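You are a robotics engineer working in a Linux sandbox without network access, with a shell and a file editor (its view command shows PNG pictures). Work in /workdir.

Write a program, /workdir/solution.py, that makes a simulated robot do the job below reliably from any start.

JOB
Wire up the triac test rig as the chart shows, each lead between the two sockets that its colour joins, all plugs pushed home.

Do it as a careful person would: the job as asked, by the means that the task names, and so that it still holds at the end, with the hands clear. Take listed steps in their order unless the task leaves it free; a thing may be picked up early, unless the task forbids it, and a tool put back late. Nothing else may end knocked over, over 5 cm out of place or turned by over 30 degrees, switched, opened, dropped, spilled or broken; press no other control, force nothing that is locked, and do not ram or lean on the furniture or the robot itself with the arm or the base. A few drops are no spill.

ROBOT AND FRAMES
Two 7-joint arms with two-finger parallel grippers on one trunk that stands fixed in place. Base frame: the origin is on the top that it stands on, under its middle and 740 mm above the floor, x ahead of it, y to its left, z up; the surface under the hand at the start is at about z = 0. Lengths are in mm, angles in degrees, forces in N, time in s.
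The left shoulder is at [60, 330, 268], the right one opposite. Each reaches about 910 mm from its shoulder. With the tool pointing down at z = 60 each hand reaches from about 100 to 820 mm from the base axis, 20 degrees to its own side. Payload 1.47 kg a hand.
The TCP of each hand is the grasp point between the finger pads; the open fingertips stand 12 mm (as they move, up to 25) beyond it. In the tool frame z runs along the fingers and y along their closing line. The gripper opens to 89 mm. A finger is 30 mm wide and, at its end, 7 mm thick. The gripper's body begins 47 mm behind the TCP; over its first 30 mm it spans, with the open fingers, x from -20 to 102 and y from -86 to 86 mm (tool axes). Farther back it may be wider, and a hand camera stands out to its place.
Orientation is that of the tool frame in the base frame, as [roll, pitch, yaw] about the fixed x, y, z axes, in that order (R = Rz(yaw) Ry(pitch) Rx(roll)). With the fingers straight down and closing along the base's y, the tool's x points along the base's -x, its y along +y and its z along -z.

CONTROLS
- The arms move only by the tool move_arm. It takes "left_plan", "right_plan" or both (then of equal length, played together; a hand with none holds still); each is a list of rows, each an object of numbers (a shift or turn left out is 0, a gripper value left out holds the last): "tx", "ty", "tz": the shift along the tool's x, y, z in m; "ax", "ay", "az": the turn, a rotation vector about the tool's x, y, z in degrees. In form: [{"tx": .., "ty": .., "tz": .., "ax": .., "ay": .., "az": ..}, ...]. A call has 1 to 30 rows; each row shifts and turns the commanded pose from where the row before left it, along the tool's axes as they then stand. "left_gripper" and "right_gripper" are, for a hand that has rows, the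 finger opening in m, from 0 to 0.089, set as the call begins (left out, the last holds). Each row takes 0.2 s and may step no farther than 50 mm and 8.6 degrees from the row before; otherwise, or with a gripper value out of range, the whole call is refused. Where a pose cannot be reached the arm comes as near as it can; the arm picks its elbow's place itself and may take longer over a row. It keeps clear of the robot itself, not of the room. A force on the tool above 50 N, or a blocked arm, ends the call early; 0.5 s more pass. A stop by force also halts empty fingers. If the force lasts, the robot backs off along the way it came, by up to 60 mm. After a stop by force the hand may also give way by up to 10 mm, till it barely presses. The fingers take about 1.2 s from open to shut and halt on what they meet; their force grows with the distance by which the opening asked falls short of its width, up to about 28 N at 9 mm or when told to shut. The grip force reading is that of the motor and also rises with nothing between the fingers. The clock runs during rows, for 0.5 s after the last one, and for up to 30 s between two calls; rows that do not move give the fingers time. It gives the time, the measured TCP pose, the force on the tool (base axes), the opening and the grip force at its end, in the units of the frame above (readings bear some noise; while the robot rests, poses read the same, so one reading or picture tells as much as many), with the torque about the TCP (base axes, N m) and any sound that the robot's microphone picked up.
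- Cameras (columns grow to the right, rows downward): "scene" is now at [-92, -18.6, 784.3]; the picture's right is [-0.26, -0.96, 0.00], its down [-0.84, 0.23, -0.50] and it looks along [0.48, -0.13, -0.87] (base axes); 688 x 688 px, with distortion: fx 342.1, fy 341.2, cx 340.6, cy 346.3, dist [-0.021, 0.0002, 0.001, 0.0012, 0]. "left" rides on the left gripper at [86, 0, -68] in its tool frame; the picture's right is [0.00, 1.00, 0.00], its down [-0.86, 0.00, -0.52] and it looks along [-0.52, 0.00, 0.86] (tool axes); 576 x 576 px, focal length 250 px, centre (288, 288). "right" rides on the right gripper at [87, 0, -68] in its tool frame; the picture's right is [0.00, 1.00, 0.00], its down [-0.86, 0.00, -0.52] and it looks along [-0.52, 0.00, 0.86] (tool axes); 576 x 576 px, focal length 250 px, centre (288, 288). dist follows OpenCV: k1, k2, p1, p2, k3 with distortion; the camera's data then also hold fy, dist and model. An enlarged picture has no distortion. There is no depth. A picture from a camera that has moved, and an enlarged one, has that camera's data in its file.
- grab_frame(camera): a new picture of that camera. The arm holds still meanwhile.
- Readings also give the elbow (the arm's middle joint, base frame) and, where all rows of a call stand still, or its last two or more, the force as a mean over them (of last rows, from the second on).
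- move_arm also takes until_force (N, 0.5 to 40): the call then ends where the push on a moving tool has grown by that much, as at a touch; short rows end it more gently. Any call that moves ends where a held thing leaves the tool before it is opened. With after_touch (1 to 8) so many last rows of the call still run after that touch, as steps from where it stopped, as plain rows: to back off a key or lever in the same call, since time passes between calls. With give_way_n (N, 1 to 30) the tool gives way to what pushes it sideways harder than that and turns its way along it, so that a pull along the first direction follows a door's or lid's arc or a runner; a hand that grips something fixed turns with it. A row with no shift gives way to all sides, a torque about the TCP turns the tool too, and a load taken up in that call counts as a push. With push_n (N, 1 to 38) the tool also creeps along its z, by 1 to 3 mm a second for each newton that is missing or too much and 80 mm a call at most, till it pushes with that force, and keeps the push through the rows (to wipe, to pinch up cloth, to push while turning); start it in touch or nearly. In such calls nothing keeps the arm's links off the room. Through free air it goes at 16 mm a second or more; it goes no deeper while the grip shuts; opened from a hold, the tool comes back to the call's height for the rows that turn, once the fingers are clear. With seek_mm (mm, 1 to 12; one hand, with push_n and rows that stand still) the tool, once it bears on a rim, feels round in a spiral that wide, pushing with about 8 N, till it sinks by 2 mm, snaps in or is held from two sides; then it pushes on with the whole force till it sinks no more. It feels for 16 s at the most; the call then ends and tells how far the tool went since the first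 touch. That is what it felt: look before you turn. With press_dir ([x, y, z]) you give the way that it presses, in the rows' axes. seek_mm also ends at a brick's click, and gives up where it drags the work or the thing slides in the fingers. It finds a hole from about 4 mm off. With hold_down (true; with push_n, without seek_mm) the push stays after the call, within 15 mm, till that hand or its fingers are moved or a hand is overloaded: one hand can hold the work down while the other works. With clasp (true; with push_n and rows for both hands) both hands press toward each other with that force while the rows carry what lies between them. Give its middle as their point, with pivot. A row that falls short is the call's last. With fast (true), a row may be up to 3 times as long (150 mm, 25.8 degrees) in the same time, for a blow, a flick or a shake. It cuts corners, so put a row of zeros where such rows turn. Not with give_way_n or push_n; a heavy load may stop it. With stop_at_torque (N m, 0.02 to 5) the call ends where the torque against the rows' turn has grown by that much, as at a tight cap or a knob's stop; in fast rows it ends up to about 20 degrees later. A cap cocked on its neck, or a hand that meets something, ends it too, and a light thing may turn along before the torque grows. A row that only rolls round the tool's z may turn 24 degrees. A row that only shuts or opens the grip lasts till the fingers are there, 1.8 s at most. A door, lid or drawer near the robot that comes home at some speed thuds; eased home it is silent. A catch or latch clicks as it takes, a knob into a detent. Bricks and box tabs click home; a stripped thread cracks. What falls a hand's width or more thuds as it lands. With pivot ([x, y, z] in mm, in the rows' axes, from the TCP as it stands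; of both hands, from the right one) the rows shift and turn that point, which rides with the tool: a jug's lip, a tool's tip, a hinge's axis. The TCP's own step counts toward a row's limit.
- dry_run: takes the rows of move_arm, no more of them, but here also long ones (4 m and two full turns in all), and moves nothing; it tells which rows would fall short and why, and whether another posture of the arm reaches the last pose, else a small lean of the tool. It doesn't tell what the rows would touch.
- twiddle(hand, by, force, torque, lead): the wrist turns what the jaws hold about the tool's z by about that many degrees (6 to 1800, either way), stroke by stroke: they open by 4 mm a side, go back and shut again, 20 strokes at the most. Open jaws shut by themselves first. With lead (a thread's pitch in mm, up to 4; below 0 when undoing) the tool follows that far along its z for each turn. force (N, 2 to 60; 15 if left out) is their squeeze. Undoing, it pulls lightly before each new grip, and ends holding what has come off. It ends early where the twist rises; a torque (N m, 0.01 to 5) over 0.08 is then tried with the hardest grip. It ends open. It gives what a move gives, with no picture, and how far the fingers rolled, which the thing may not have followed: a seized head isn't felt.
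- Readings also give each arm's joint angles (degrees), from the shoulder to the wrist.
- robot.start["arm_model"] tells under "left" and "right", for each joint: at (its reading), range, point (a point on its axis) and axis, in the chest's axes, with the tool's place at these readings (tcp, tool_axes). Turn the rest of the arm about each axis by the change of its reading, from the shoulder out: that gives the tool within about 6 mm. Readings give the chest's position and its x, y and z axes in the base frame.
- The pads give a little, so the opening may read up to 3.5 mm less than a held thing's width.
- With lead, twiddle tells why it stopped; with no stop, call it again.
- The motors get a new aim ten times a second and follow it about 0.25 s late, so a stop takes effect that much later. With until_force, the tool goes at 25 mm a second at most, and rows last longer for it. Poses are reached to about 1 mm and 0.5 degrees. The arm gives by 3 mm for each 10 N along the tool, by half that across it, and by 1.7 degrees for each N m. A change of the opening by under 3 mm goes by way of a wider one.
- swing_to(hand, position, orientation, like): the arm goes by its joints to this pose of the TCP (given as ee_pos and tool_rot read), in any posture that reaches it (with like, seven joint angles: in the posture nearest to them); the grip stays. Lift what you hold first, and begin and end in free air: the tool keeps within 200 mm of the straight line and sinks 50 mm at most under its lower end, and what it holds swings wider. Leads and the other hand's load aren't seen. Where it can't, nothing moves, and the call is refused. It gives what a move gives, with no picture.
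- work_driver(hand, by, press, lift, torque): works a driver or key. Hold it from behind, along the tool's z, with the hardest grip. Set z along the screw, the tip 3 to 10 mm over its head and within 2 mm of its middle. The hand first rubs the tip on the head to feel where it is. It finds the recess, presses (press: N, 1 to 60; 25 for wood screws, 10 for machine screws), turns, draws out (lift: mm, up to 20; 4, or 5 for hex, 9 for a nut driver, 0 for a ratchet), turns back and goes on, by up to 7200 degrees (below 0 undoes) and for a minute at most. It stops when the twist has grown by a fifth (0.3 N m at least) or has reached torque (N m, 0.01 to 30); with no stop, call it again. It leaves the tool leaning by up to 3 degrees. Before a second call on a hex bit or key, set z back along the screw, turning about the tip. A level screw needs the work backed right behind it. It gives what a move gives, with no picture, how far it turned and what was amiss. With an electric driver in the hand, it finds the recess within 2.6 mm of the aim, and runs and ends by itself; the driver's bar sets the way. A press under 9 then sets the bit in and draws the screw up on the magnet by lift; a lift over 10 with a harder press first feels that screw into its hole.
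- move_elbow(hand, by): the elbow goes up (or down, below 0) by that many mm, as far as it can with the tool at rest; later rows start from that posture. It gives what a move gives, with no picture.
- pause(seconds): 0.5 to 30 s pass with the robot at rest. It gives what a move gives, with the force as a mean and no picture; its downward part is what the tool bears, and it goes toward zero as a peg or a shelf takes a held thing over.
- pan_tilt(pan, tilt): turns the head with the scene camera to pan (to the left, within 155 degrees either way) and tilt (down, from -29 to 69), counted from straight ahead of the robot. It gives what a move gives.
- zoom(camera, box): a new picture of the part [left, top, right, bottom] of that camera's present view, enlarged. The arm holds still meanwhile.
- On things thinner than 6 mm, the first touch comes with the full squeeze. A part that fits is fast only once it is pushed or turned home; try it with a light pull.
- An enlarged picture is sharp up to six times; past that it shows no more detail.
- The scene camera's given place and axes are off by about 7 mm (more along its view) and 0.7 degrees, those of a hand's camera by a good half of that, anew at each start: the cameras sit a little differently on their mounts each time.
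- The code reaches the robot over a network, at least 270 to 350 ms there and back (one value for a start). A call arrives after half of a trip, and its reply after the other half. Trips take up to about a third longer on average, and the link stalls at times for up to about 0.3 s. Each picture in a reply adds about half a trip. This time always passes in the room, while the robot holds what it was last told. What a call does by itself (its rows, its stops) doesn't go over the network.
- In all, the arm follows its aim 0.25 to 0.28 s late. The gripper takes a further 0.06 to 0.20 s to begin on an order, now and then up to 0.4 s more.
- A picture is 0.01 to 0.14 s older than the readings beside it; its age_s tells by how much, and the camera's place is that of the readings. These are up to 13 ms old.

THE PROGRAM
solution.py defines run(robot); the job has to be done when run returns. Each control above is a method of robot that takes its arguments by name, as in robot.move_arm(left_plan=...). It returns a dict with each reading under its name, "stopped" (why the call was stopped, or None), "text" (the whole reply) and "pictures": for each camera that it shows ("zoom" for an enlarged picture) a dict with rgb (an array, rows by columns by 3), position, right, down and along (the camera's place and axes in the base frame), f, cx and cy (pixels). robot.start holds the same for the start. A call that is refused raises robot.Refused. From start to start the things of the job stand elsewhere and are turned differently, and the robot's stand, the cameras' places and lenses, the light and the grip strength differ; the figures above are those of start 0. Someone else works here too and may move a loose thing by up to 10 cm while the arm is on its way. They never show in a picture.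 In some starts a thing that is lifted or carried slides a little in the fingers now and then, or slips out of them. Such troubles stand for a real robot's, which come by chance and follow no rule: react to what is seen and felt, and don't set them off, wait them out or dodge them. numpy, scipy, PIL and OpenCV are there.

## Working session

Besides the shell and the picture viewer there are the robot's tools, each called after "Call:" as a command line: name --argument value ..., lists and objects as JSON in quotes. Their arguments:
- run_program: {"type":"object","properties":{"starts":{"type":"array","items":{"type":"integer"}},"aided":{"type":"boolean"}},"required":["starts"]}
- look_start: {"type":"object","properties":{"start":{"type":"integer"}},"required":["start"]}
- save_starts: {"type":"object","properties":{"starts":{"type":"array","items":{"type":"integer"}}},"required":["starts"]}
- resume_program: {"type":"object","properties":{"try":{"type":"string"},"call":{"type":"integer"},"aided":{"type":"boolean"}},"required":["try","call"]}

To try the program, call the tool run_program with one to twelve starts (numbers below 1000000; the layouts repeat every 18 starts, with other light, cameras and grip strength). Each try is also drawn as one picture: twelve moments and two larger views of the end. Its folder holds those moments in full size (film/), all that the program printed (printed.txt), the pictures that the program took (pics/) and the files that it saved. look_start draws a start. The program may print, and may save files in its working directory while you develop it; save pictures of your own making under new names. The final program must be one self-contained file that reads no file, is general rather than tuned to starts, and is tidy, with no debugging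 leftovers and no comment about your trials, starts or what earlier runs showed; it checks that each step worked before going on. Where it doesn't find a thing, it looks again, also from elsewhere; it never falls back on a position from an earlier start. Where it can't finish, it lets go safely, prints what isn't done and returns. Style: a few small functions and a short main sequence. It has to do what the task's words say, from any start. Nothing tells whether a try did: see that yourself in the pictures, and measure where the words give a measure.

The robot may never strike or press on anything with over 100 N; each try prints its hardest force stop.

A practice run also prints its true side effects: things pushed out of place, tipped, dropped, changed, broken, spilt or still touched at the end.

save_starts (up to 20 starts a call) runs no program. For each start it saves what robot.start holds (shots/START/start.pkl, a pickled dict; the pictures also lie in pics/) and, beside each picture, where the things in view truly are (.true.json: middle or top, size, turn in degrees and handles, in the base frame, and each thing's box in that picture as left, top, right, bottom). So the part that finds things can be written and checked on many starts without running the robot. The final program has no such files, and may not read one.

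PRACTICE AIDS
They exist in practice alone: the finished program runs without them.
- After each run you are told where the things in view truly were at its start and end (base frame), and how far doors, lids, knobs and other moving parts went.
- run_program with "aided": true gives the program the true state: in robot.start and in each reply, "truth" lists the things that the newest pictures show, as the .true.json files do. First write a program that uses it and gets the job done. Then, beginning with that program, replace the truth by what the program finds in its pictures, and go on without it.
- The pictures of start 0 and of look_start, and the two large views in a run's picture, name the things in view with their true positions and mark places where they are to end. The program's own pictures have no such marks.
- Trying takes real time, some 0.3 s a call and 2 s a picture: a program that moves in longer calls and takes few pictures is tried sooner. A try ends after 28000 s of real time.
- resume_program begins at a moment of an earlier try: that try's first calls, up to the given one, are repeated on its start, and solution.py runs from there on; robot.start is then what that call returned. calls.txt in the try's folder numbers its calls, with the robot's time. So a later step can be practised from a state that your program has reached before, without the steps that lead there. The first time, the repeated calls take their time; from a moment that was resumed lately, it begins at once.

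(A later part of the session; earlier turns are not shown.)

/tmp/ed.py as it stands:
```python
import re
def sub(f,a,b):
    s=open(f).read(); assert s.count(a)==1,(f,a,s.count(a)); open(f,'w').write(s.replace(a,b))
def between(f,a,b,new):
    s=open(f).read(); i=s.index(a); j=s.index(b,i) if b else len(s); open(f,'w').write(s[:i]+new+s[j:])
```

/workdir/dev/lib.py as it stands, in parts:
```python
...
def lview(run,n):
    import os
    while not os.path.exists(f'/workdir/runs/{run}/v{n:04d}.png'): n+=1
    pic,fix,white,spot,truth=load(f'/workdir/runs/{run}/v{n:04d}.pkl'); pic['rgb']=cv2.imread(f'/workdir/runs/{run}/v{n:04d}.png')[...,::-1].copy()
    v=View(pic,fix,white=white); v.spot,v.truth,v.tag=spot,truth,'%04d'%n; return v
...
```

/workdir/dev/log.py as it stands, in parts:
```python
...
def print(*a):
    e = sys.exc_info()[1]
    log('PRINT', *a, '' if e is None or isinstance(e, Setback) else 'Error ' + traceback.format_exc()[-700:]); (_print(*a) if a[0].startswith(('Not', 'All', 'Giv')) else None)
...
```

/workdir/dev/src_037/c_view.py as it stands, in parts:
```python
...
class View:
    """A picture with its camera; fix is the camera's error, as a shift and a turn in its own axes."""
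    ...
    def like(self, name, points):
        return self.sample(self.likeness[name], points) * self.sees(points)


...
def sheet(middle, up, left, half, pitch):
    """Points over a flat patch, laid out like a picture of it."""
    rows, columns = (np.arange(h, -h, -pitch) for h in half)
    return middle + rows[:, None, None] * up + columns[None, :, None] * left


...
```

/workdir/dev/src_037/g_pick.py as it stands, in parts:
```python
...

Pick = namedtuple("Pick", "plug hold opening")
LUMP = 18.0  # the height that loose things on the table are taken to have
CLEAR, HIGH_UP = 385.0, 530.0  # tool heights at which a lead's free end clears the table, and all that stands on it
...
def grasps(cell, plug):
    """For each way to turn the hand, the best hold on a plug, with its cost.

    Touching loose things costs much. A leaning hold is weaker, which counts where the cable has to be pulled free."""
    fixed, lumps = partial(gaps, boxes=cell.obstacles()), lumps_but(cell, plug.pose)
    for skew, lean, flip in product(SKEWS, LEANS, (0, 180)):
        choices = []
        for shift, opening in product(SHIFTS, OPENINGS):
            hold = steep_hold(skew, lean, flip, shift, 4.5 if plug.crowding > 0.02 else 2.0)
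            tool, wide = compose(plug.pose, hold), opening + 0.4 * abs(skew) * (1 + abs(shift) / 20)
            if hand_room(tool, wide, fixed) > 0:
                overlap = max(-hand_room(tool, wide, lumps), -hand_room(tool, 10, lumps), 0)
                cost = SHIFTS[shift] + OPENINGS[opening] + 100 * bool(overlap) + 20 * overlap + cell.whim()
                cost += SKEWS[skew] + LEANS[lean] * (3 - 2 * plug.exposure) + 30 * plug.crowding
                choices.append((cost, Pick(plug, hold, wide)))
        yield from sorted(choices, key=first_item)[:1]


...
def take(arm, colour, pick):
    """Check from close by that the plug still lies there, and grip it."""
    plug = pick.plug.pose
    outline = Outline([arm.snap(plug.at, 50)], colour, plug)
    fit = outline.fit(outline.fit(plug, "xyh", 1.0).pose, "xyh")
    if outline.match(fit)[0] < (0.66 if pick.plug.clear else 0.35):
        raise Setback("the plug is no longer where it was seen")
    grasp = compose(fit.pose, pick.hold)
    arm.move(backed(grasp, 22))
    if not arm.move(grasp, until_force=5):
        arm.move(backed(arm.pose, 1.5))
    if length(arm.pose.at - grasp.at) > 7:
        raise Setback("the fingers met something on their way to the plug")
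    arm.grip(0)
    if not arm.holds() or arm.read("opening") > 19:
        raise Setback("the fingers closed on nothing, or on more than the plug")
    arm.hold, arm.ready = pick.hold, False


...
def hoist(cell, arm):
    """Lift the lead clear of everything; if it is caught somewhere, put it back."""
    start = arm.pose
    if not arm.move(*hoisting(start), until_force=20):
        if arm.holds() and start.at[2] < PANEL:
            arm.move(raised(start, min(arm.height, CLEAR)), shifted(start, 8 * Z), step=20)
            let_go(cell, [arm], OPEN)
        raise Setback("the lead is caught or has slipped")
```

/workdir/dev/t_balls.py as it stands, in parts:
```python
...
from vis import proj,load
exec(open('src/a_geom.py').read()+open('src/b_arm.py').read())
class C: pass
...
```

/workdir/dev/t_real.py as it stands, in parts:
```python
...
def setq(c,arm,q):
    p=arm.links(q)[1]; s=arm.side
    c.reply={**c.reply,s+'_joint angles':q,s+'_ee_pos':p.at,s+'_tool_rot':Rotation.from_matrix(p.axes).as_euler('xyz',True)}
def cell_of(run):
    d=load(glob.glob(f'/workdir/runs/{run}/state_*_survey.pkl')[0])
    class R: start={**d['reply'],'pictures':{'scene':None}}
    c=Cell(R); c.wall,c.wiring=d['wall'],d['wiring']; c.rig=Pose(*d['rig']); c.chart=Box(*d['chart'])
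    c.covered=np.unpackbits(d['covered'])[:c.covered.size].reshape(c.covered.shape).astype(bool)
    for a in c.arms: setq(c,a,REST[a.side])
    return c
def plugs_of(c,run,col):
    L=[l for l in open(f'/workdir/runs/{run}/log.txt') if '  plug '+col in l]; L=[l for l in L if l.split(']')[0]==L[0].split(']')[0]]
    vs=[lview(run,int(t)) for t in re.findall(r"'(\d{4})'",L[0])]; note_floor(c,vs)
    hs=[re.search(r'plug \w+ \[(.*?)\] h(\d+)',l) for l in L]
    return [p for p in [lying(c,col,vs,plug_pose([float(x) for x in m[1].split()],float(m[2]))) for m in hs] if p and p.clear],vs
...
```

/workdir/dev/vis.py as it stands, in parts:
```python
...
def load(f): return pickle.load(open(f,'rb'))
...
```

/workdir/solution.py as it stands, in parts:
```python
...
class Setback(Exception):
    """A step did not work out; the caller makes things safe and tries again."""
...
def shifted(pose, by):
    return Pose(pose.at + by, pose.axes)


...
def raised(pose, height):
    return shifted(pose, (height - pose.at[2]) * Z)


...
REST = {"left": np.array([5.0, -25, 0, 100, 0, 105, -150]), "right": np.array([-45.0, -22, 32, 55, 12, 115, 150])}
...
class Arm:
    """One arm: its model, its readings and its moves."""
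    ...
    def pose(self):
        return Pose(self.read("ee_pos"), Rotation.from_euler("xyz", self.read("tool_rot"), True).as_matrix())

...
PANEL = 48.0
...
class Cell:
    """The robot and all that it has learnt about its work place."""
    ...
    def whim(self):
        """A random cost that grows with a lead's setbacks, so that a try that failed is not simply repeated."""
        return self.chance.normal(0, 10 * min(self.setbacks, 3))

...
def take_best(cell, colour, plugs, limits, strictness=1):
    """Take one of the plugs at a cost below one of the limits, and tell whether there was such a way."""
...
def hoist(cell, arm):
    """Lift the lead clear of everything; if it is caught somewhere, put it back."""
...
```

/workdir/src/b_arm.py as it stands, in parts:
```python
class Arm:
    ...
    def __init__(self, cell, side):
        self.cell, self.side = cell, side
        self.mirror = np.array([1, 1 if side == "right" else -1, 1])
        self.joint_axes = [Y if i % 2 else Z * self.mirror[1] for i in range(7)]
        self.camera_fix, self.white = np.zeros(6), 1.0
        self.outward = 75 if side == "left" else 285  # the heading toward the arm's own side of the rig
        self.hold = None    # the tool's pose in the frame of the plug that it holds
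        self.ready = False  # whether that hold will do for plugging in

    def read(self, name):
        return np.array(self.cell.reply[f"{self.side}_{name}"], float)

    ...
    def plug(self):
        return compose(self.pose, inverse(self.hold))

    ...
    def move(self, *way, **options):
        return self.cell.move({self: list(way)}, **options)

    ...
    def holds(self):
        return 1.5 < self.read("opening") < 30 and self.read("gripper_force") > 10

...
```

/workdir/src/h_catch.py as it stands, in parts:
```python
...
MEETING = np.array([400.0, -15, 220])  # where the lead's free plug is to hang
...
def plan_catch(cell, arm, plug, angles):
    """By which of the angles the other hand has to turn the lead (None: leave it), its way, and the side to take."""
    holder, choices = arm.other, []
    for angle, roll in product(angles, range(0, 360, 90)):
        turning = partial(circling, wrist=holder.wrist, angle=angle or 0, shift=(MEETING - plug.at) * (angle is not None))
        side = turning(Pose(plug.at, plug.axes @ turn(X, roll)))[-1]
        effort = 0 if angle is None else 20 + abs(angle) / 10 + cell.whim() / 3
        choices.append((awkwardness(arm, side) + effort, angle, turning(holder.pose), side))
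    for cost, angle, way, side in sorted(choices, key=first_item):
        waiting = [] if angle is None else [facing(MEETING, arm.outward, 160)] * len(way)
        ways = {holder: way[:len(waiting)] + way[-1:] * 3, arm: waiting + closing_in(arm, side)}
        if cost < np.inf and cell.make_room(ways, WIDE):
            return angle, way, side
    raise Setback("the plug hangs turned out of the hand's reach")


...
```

View /tmp/a.png

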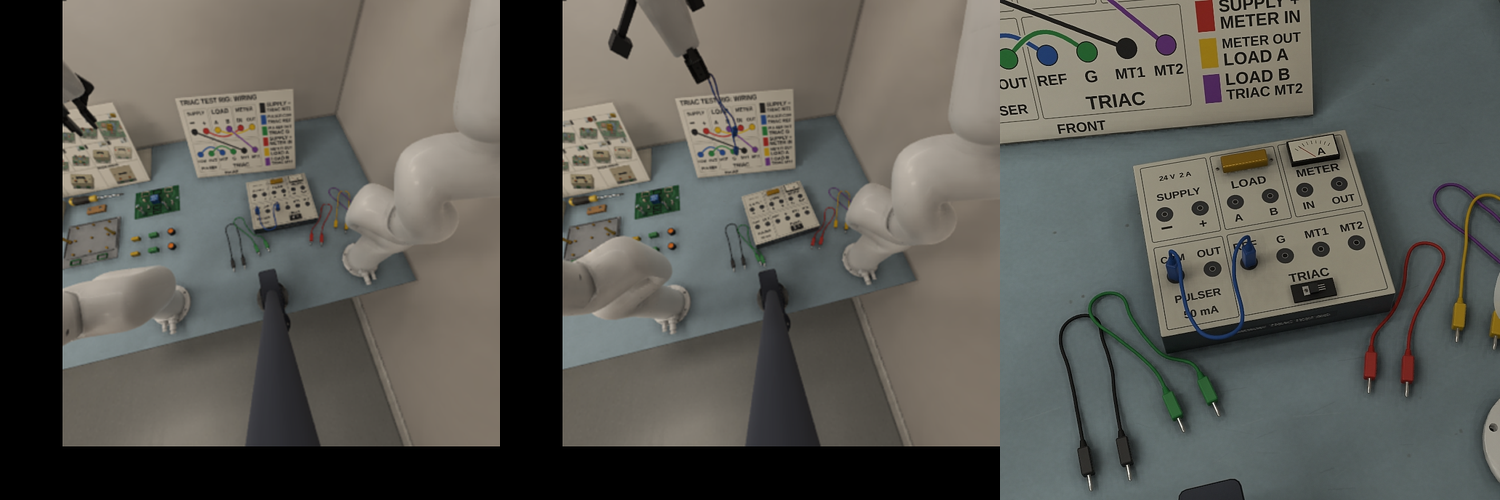

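```bash
cd /workdir; cat > /tmp/tri.py <<'EOF'
import glob,pickle
exec(''.join(open(f).read() for f in sorted(glob.glob('/workdir/src/*.py'))))
def V(t):
    p,fix,w,*_=pickle.load(open(f'/workdir/runs/038_start11/v{t}.pkl','rb')); p['rgb']=cv2.imread(f'/workdir/runs/038_start11/v{t}.png')[...,::-1].copy(); return View(p,fix,white=w)
a,b=V('0188'),V('0191')
for z in range(20,140,6):
    s=sheet(np.array([250.,-40,z]),X,Y,(70,70),1.0); m=np.minimum(a.like('blue',s),b.like('blue',s))>.6
    if m.any(): P=s[m]; k=P[:,0].argmin(); print(z,m.sum(),P[k])
EOF
python /tmp/tri.py; cat dev/t_real.py | head -30
```

```text
20 118 [275. -84.  20.]
26 127 [263. -83.  26.]
32 178 [255. -81.  32.]
38 254 [248. -80.  38.]
44 341 [239. -78.  44.]
50 395 [234. -76.  50.]
56 397 [230. -73.  56.]
62 385 [225. -72.  62.]
68 349 [221. -70.  68.]
74 309 [217. -68.  74.]
80 266 [214. -64.  80.]
86 242 [211. -60.  86.]
92 207 [207. -60.  92.]
98 168 [204. -57.  98.]
104 129 [201. -52. 104.]
110 136 [198. -48. 110.]
116 192 [195. -47. 116.]
122 300 [193. -34. 122.]
128 157 [191. -33. 128.]
134 46 [189. -34. 134.]
exec(open('/workdir/dev/lib.py').read())
import re
def setq(c,arm,q):
    p=arm.links(q)[1]; s=arm.side
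    c.reply={**c.reply,s+'_joint angles':q,s+'_ee_pos':p.at,s+'_tool_rot':Rotation.from_matrix(p.axes).as_euler('xyz',True)}
def cell_of(run):
    d=load(glob.glob(f'/workdir/runs/{run}/state_*_survey.pkl')[0])
    class R: start={**d['reply'],'pictures':{'scene':None}}
    c=Cell(R); c.wall,c.wiring=d['wall'],d['wiring']; c.rig=Pose(*d['rig']); c.chart=Box(*d['chart'])
    c.covered=np.unpackbits(d['covered'])[:c.covered.size].reshape(c.covered.shape).astype(bool)
    for a in c.arms: setq(c,a,REST[a.side])
    return c
def plugs_of(c,run,col):
    L=[l for l in open(f'/workdir/runs/{run}/log.txt') if '  plug '+col in l]; L=[l for l in L if l.split(']')[0]==L[0].split(']')[0]]
    vs=[lview(run,int(t)) for t in re.findall(r"'(\d{4})'",L[0])]; note_floor(c,vs)
    hs=[re.search(r'plug \w+ \[(.*?)\] h(\d+)',l) for l in L]
    return [p for p in [lying(c,col,vs,plug_pose([float(x) for x in m[1].split()],float(m[2]))) for m in hs] if p and p.clear],vs
if __name__=='__main__':
  for a in sys.argv[1:]:
    run,col=a.split(':'); c=cell_of(run); ps,vs=plugs_of(c,run,col)
    for p in ps:
        bend=sum((o.pose.at-p.pose.at)@p.pose.axes[:,1] for o in ps); arm=c.nearer_first(p.pose.at)[0]; out=[]
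        for cost,pick in sorted(grasps(c,p),key=first_item):
            g=compose(pick.plug,pick.hold); way=[shifted(backed(g,90),70*Z),backed(g,90),g,*hoisting(g)]
            if any(True for _ in islice(arm.entries(way,pick.opening),1)):
                z=pick.hold.axes[:,2]; out.append('%.0f(lean%.0f sk%.0f sh%.0f o%.0f)'%(cost,np.degrees(np.arccos(-z[2]))*np.sign(z[0]),(heading_of(pick.hold.axes[:,1]))%180-90,(pick.hold.at+25.5*z)[0],pick.opening))
            if len(out)>3: break
        print(a,'GOOD' if bend*arm.mirror[1]*c.slack_side(col)<0 else 'bad ',p.pose.at.round(),'exp %.2f crowd %.2f'%(p.exposure,p.crowding),*out,flush=True)
```

```bash
cd /workdir; for d in runs/037_* runs/036_* runs/038_* runs/031_* runs/026_*; do echo $d $(tail -1 $d/calls.txt | cut -d' ' -f1-3) $(stat -c %y $d/solution.py | cut -c12-19) $(stat -c %y $d/film.png | cut -c12-19) $(ls -t $d/pics | tail -1 | xargs -I{} stat -c %y $d/pics/{} | cut -c12-19); done
python - <<'EOF'
exec(open('dev/ed.py').read())
g='src/g_pick.py'
sub(g,'"plug hold opening")','"plug hold opening by_body")')
sub(g,'Pick(plug, hold, wide)','Pick(plug, hold, wide, plug.clear and shift > -30)')
sub(g,'''    if not arm.holds() or arm.read("opening") > 19:
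        raise Setback("the fingers closed on nothing, or on more than the plug")
    arm.hold, arm.ready = pick.hold, False
''','''    if not (arm.holds() and 9 * pick.by_body < arm.read("opening") < 19):
        raise Setback("the fingers closed on nothing, or on something else than the plug")
    arm.hold, arm.ready = pick.hold, False
    arm.tug = 9 if pick.plug.exposure > 0.9 and arm.cell.setbacks < 3 else 20
''')
sub(g,'''until_force=20):
        if arm.holds() and start.at[2] < PANEL:
            arm.move(raised(start, min(arm.height, CLEAR)), shifted(start, 8 * Z), step=20)
''','''until_force=arm.tug):
        if arm.holds() and start.at[2] < PANEL:
            for height in (min(arm.height, CLEAR) - 20, 0):
                arm.move(raised(start, max(height, start.at[2] + 8)), step=10, until_force=8)
''')
sub('src/b_arm.py','''        self.ready = False  # whether that hold will do for plugging in
''','''        self.ready = False  # whether that hold will do for plugging in
        self.tug = 9        # how hard the held lead may be pulled; more if it runs under something
''')
sub('src/h_catch.py','abs(angle) / 10 + cell.whim() / 3','abs(angle) / 6 + cell.whim() / 3')
EOF
sed -i 's/something else than the plug/something other than the plug/' src/g_pick.py
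cat src/*.py > /tmp/new.py; diff dev/final_037.py /tmp/new.py; awk 'length>122' /tmp/new.py
```

```text
runs/037_start200 623 1373.4 s 13:27:37 00:00:00 00:00:00
runs/037_start201 973 2113.6 s 13:27:32 00:00:00 00:00:00
runs/037_start202 557 1270.2 s 13:27:09 00:00:00 00:00:00
runs/037_start203 672 1586.8 s 13:27:08 00:00:00 00:00:00
runs/037_start204 531 1180.4 s 13:26:42 00:00:00 00:00:00
runs/037_start205 549 1263.5 s 13:27:08 00:00:00 00:00:00
runs/037_start206 610 1457.2 s 13:27:06 00:00:00 00:00:00
runs/037_start207 589 1303.1 s 13:26:42 00:00:00 00:00:00
runs/037_start208 550 1277.7 s 13:26:42 00:00:00 00:00:00
runs/037_start211 923 1995.2 s 13:26:42 00:00:00 00:00:00
runs/037_start212 558 1247.8 s 13:27:37 00:00:00 00:00:00
runs/037_start217 597 1320.5 s 13:27:40 00:00:00 00:00:00
runs/036_start108 623 1360.7 s 12:42:20 00:00:00 00:00:00
runs/036_start119 675 1536.5 s 12:42:20 00:00:00 00:00:00
runs/036_start120 640 1419.3 s 12:42:20 00:00:00 00:00:00
runs/036_start123 616 1326.1 s 12:42:20 00:00:00 00:00:00
runs/038_start0 263 560.2 s 15:02:12 00:00:00 00:00:00
runs/038_start11 261 581.0 s 15:02:16 00:00:00 00:00:00
runs/038_start13 252 567.4 s 15:03:08 00:00:00 00:00:00
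runs/038_start16 270 562.2 s 15:02:15 00:00:00 00:00:00
runs/038_start3 266 562.0 s 15:03:06 00:00:00 00:00:00
runs/038_start5 261 563.5 s 15:02:20 00:00:00 00:00:00
runs/031_start101 719 1563.7 s 06:55:30 00:00:00
runs/031_start105 860 2602.0 s 06:54:59 00:00:00
runs/031_start106 554 1257.4 s 06:54:59 00:00:00
runs/031_start90 578 1380.6 s 06:54:54 00:00:00
runs/031_start91 569 1277.9 s 06:54:58 00:00:00
runs/031_start95 693 1578.1 s 06:55:28 00:00:00
runs/026_start72 690 1597.4 s 03:44:52 00:00:00
runs/026_start75 427 940.5 s 03:44:52 00:00:00
runs/026_start76 1302 3000.1 s 03:45:22 00:00:00
runs/026_start78 1354 3001.0 s 03:45:17 00:00:00
runs/026_start81 242 553.7 s 03:45:25 00:00:00
runs/026_start82 339 754.1 s 03:45:25 00:00:00
runs/026_start83 1094 2464.0 s 03:44:22 00:00:00
runs/026_start84 921 2011.2 s 03:44:52 00:00:00
runs/026_start85 1361 3004.3 s 03:44:18 00:00:00
runs/026_start87 1351 2991.3 s 03:44:23 00:00:00
runs/026_start88 1388 3004.3 s 03:44:47 00:00:00
runs/026_start89 779 1741.7 s 03:44:22 00:00:00
174a175
>         self.tug = 9        # how hard the held lead may be pulled; more if it runs under something
187a189,192
>     def wrist(self):
>         return backed(self.pose, 150).at
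> 
>     @property
932c937
< Pick = namedtuple("Pick", "plug hold opening")
---
> Pick = namedtuple("Pick", "plug hold opening by_body")
982c987
<                 choices.append((cost, Pick(plug, hold, wide)))
---
>                 choices.append((cost, Pick(plug, hold, wide, plug.clear and shift > -30)))
1020,1021c1025,1026
<     if not arm.holds() or arm.read("opening") > 19:
<         raise Setback("the fingers closed on nothing, or on more than the plug")
---
>     if not (arm.holds() and 9 * pick.by_body < arm.read("opening") < 19):
>         raise Setback("the fingers closed on nothing, or on something other than the plug")
1022a1028
>     arm.tug = 9 if pick.plug.exposure > 0.9 and arm.cell.setbacks < 3 else 20
1071c1077
<     if not arm.move(*hoisting(start), until_force=20):
---
>     if not arm.move(*hoisting(start), until_force=arm.tug):
1073c1079,1080
<             arm.move(raised(start, min(arm.height, CLEAR)), shifted(start, 8 * Z), step=20)
---
>             for height in (min(arm.height, CLEAR) - 20, 0):
>                 arm.move(raised(start, max(height, start.at[2] + 8)), step=10, until_force=8)
1121c1128
< def facing(spot, heading, back):
---
> def facing(spot, heading, back, flatter=0):
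1123c1130
<     return backed(compose(plug_pose(spot, heading, 90), UPRIGHT), back)
---
>     return backed(compose(plug_pose(spot, heading, 90 + flatter), UPRIGHT), back)
1127,1128c1134,1135
<     for heading in headings:
<         goal = facing(spot, arm.outward + heading, back)
---
>     for flatter, heading in product((0, 20), headings):
>         goal = facing(spot, arm.outward + heading, back, flatter)
1169c1176
<     return 3 * max(14 - room, 0) + 20 * (1 - toward) if room > -2 and toward > 0.3 else np.inf
---
>     return 3 * max(14 - room, 0) + 20 * (1 - toward) if room > -5 and toward > 0.3 else np.inf
1177,1179c1184,1186
< def recentred(pose, plug, angle, part=1.0):
<     """Where a pose gets to when the lead is turned about its hanging plug and that is brought to the meeting place."""
<     return pose if angle is None else shifted(orbited(pose, plug.at, Z, angle * part), (MEETING - plug.at) * part)
---
> def circling(pose, wrist, angle, shift):
>     """The way of a pose that is turned about the upright through a wrist, and shifted meanwhile."""
>     return [shifted(orbited(pose, wrist, Z, angle * part), shift * part) for part in (0.25, 0.5, 0.75, 1)]
1183c1190
<     """By which of the angles the other hand has to turn the lead (None: leave it), and the side to take then."""
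---
>     """By which of the angles the other hand has to turn the lead (None: leave it), its way, and the side to take."""
1186,1191c1193,1201
<         side = recentred(Pose(plug.at, plug.axes @ turn(X, roll)), plug, angle)
<         choices.append((awkwardness(arm, side) + (0 if angle is None else 20 + abs(angle) / 10), angle, side))
<     for cost, angle, side in sorted(choices, key=first_item):
<         turning = [recentred(holder.pose, plug, angle, part) for part in (0.5, 1, 1)]
<         if cost < np.inf and cell.make_room({holder: turning, arm: closing_in(arm, side)}, WIDE):
<             return angle, side
---
>         turning = partial(circling, wrist=holder.wrist, angle=angle or 0, shift=(MEETING - plug.at) * (angle is not None))
>         side = turning(Pose(plug.at, plug.axes @ turn(X, roll)))[-1]
>         effort = 0 if angle is None else 20 + abs(angle) / 6 + cell.whim() / 3
>         choices.append((awkwardness(arm, side) + effort, angle, turning(holder.pose), side))
>     for cost, angle, way, side in sorted(choices, key=first_item):
>         waiting = [] if angle is None else [facing(MEETING, arm.outward, 160)] * len(way)
>         ways = {holder: way[:len(waiting)] + way[-1:] * 3, arm: waiting + closing_in(arm, side)}
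>         if cost < np.inf and cell.make_room(ways, WIDE):
>             return angle, way, side
1194a1205,1213
> def turn_back(cell, arm, angle):
>     """With both plugs held: undo the turn that the other hand gave the lead, and follow below it."""
>     holder, plug = arm.other, arm.plug
>     ways = {holder: circling(holder.pose, holder.wrist, -angle, -25 * Z),
>             arm: [shifted(arm.pose, at - plug.at) for at, _ in circling(plug, holder.wrist, -angle, 0)]}
>     if cell.make_room(ways):
>         cell.move(ways)
> 
> 
1221c1240
<     angle, side = plan_catch(cell, arm, plug, [None, *range(-90, 91, 30)])
---
>     angle, way, side = plan_catch(cell, arm, plug, [None, *range(-300, 301, 30)])
1224,1226c1243,1245
<         holder.move(*[recentred(holder.pose, plug, angle, part) for part in (0.5, 1)])
<         plug, views = see_hanging(cell, arm, colour, MEETING)
<         _, side = plan_catch(cell, arm, plug, [None])
---
>         holder.move(*way)
>         plug, views = see_hanging(cell, arm, colour, side.at)
>         *_, side = plan_catch(cell, arm, plug, [None])
1231a1251,1252
>     if angle:
>         turn_back(cell, arm, angle)
1413c1434
<         elif length(arm.pose.at - MEETING) < 130:
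---
>         elif arm.height < 350 and length(arm.pose.at - MEETING) < 240:
        bodies = np.array([np.r_[other.balls(q, OPEN), COLUMN * np.r_[other.mirror, 1]] for q in beside or [other.joints]])
        return self.play({arm: rows_along(path[:-2] + end) + [{}] for arm, path, end in zip(ways, paths, ends)}, **options)
    return Lying(pose, bool(clear), crowding, min(shown, 1)) if (clear or heap) and gaps(at, cell.obstacles()) > 0 else None
ls: cannot access 'runs/031_start101/pics': No such file or directory
ls: cannot access 'runs/031_start105/pics': No such file or directory
ls: cannot access 'runs/031_start106/pics': No such file or directory
ls: cannot access 'runs/031_start90/pics': No such file or directory
ls: cannot access 'runs/031_start91/pics': No such file or directory
ls: cannot access 'runs/031_start95/pics': No such file or directory
ls: cannot access 'runs/026_start72/pics': No such file or directory
ls: cannot access 'runs/026_start75/pics': No such file or directory
ls: cannot access 'runs/026_start76/pics': No such file or directory
ls: cannot access 'runs/026_start78/pics': No such file or directory
ls: cannot access 'runs/026_start81/pics': No such file or directory
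ls: cannot access 'runs/026_start82/pics': No such file or directory
ls: cannot access 'runs/026_start83/pics': No such file or directory
ls: cannot access 'runs/026_start84/pics': No such file or directory
ls: cannot access 'runs/026_start85/pics': No such file or directory
ls: cannot access 'runs/026_start87/pics': No such file or directory
ls: cannot access 'runs/026_start88/pics': No such file or directory
ls: cannot access 'runs/026_start89/pics': No such file or directory
```

```bash
cd /workdir; python - <<'EOF'
exec(open('dev/ed.py').read())
sub('src/h_catch.py','''        turning = partial(circling, wrist=holder.wrist, angle=angle or 0, shift=(MEETING - plug.at) * (angle is not None))
''','''        shift = (MEETING - plug.at) * (angle is not None)
        turning = partial(circling, wrist=holder.wrist, angle=angle or 0, shift=shift)
''')
EOF
cat > /tmp/t.py <<'EOF'
exec(open('/workdir/dev/t_c3.py').read().split("if __name__==")[0])
run='038_start11'; c=cell_of(run); ps,vs=plugs_of(c,run,'green'); print([(p.pose.at.round(),p.exposure) for p in ps])
Arm.snap=lambda *a: lview(run,197)
base=Cell.call
for width,stop in ((12,False),(3,False),(12,True)):
    def call2(c,name,**k):
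        if stop and k.get('until_force')==9: k['left_plan']=k['left_plan'][:6]; base(c,name,**k); c.reply['stopped']='force'; return c.reply
        r=base(c,name,**k)
        if k.get('left_gripper')==0: r['left_opening']=width
        if 'until_force' in k: print('   ',k['until_force'],len(k['left_plan']),c.left.pose.at.round())
        return r
    Cell.call=call2
    for a in c.arms: setq(c,a,REST[a.side]); a.hold=None
    try: print(take_best(c,'green',ps,[100]),c.left.tug); hoist(c,c.left); print('up')
    except Setback as e: print('setback',e,c.left.hold is None,c.left.pose.at.round())
EOF
(timeout 100 python dev/t_c4.py 5 10 60 > /tmp/c4_1.txt 2>&1 &) ; python /tmp/t.py; sleep 15; cat /tmp/c4_1.txt; dev/build.sh; rm -rf dev/src_039; cp -r src dev/src_039; cp solution.py dev/final_039.py; grep -n -E "open\(|pickle|truth" solution.py
```

```text
[(array([193., -17.,   6.]), 1), (array([185.,  21.,   6.]), 1)]
    5 3 [193. -16.  28.]
True 9
    9 18 [254. -16. 529.]
up
    5 3 [193. -16.  28.]
setback the fingers closed on nothing, or on something other than the plug True [193. -16.  28.]
    5 3 [193. -16.  28.]
True 9
    8 5 [193. -16. 222.]
    8 22 [193. -13.  37.]
setback the lead is caught or has slipped True [193. -13.  37.]
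right second tilt 40 az -26 roll 5 angle -120 ok 0.3s awk 6 back True
right second tilt 40 az 21 roll 5 angle -210 ok 1.6s awk 5 back True
left second tilt 25 az 0 roll 39 angle 90 FAIL plan2 the plug hangs turned out of the hand's reach 0.8s
left second tilt 40 az 1 roll 21 angle 180 ok 1.3s awk 5 back True
left second tilt 53 az -4 roll 20 angle 210 ok 2.0s awk 7 back True
right second tilt 40 az 53 roll 89 angle 60 FAIL next back=True the hands find no way to the sockets 3.0s
left second tilt 53 az 16 roll 84 angle 150 ok 1.3s awk 8 back True
right first l0 f180 tilt 25 az 47 roll 43 angle 60 ok 0.2s awk 10 back True
bad 2 of 10
1624 solution.py
```

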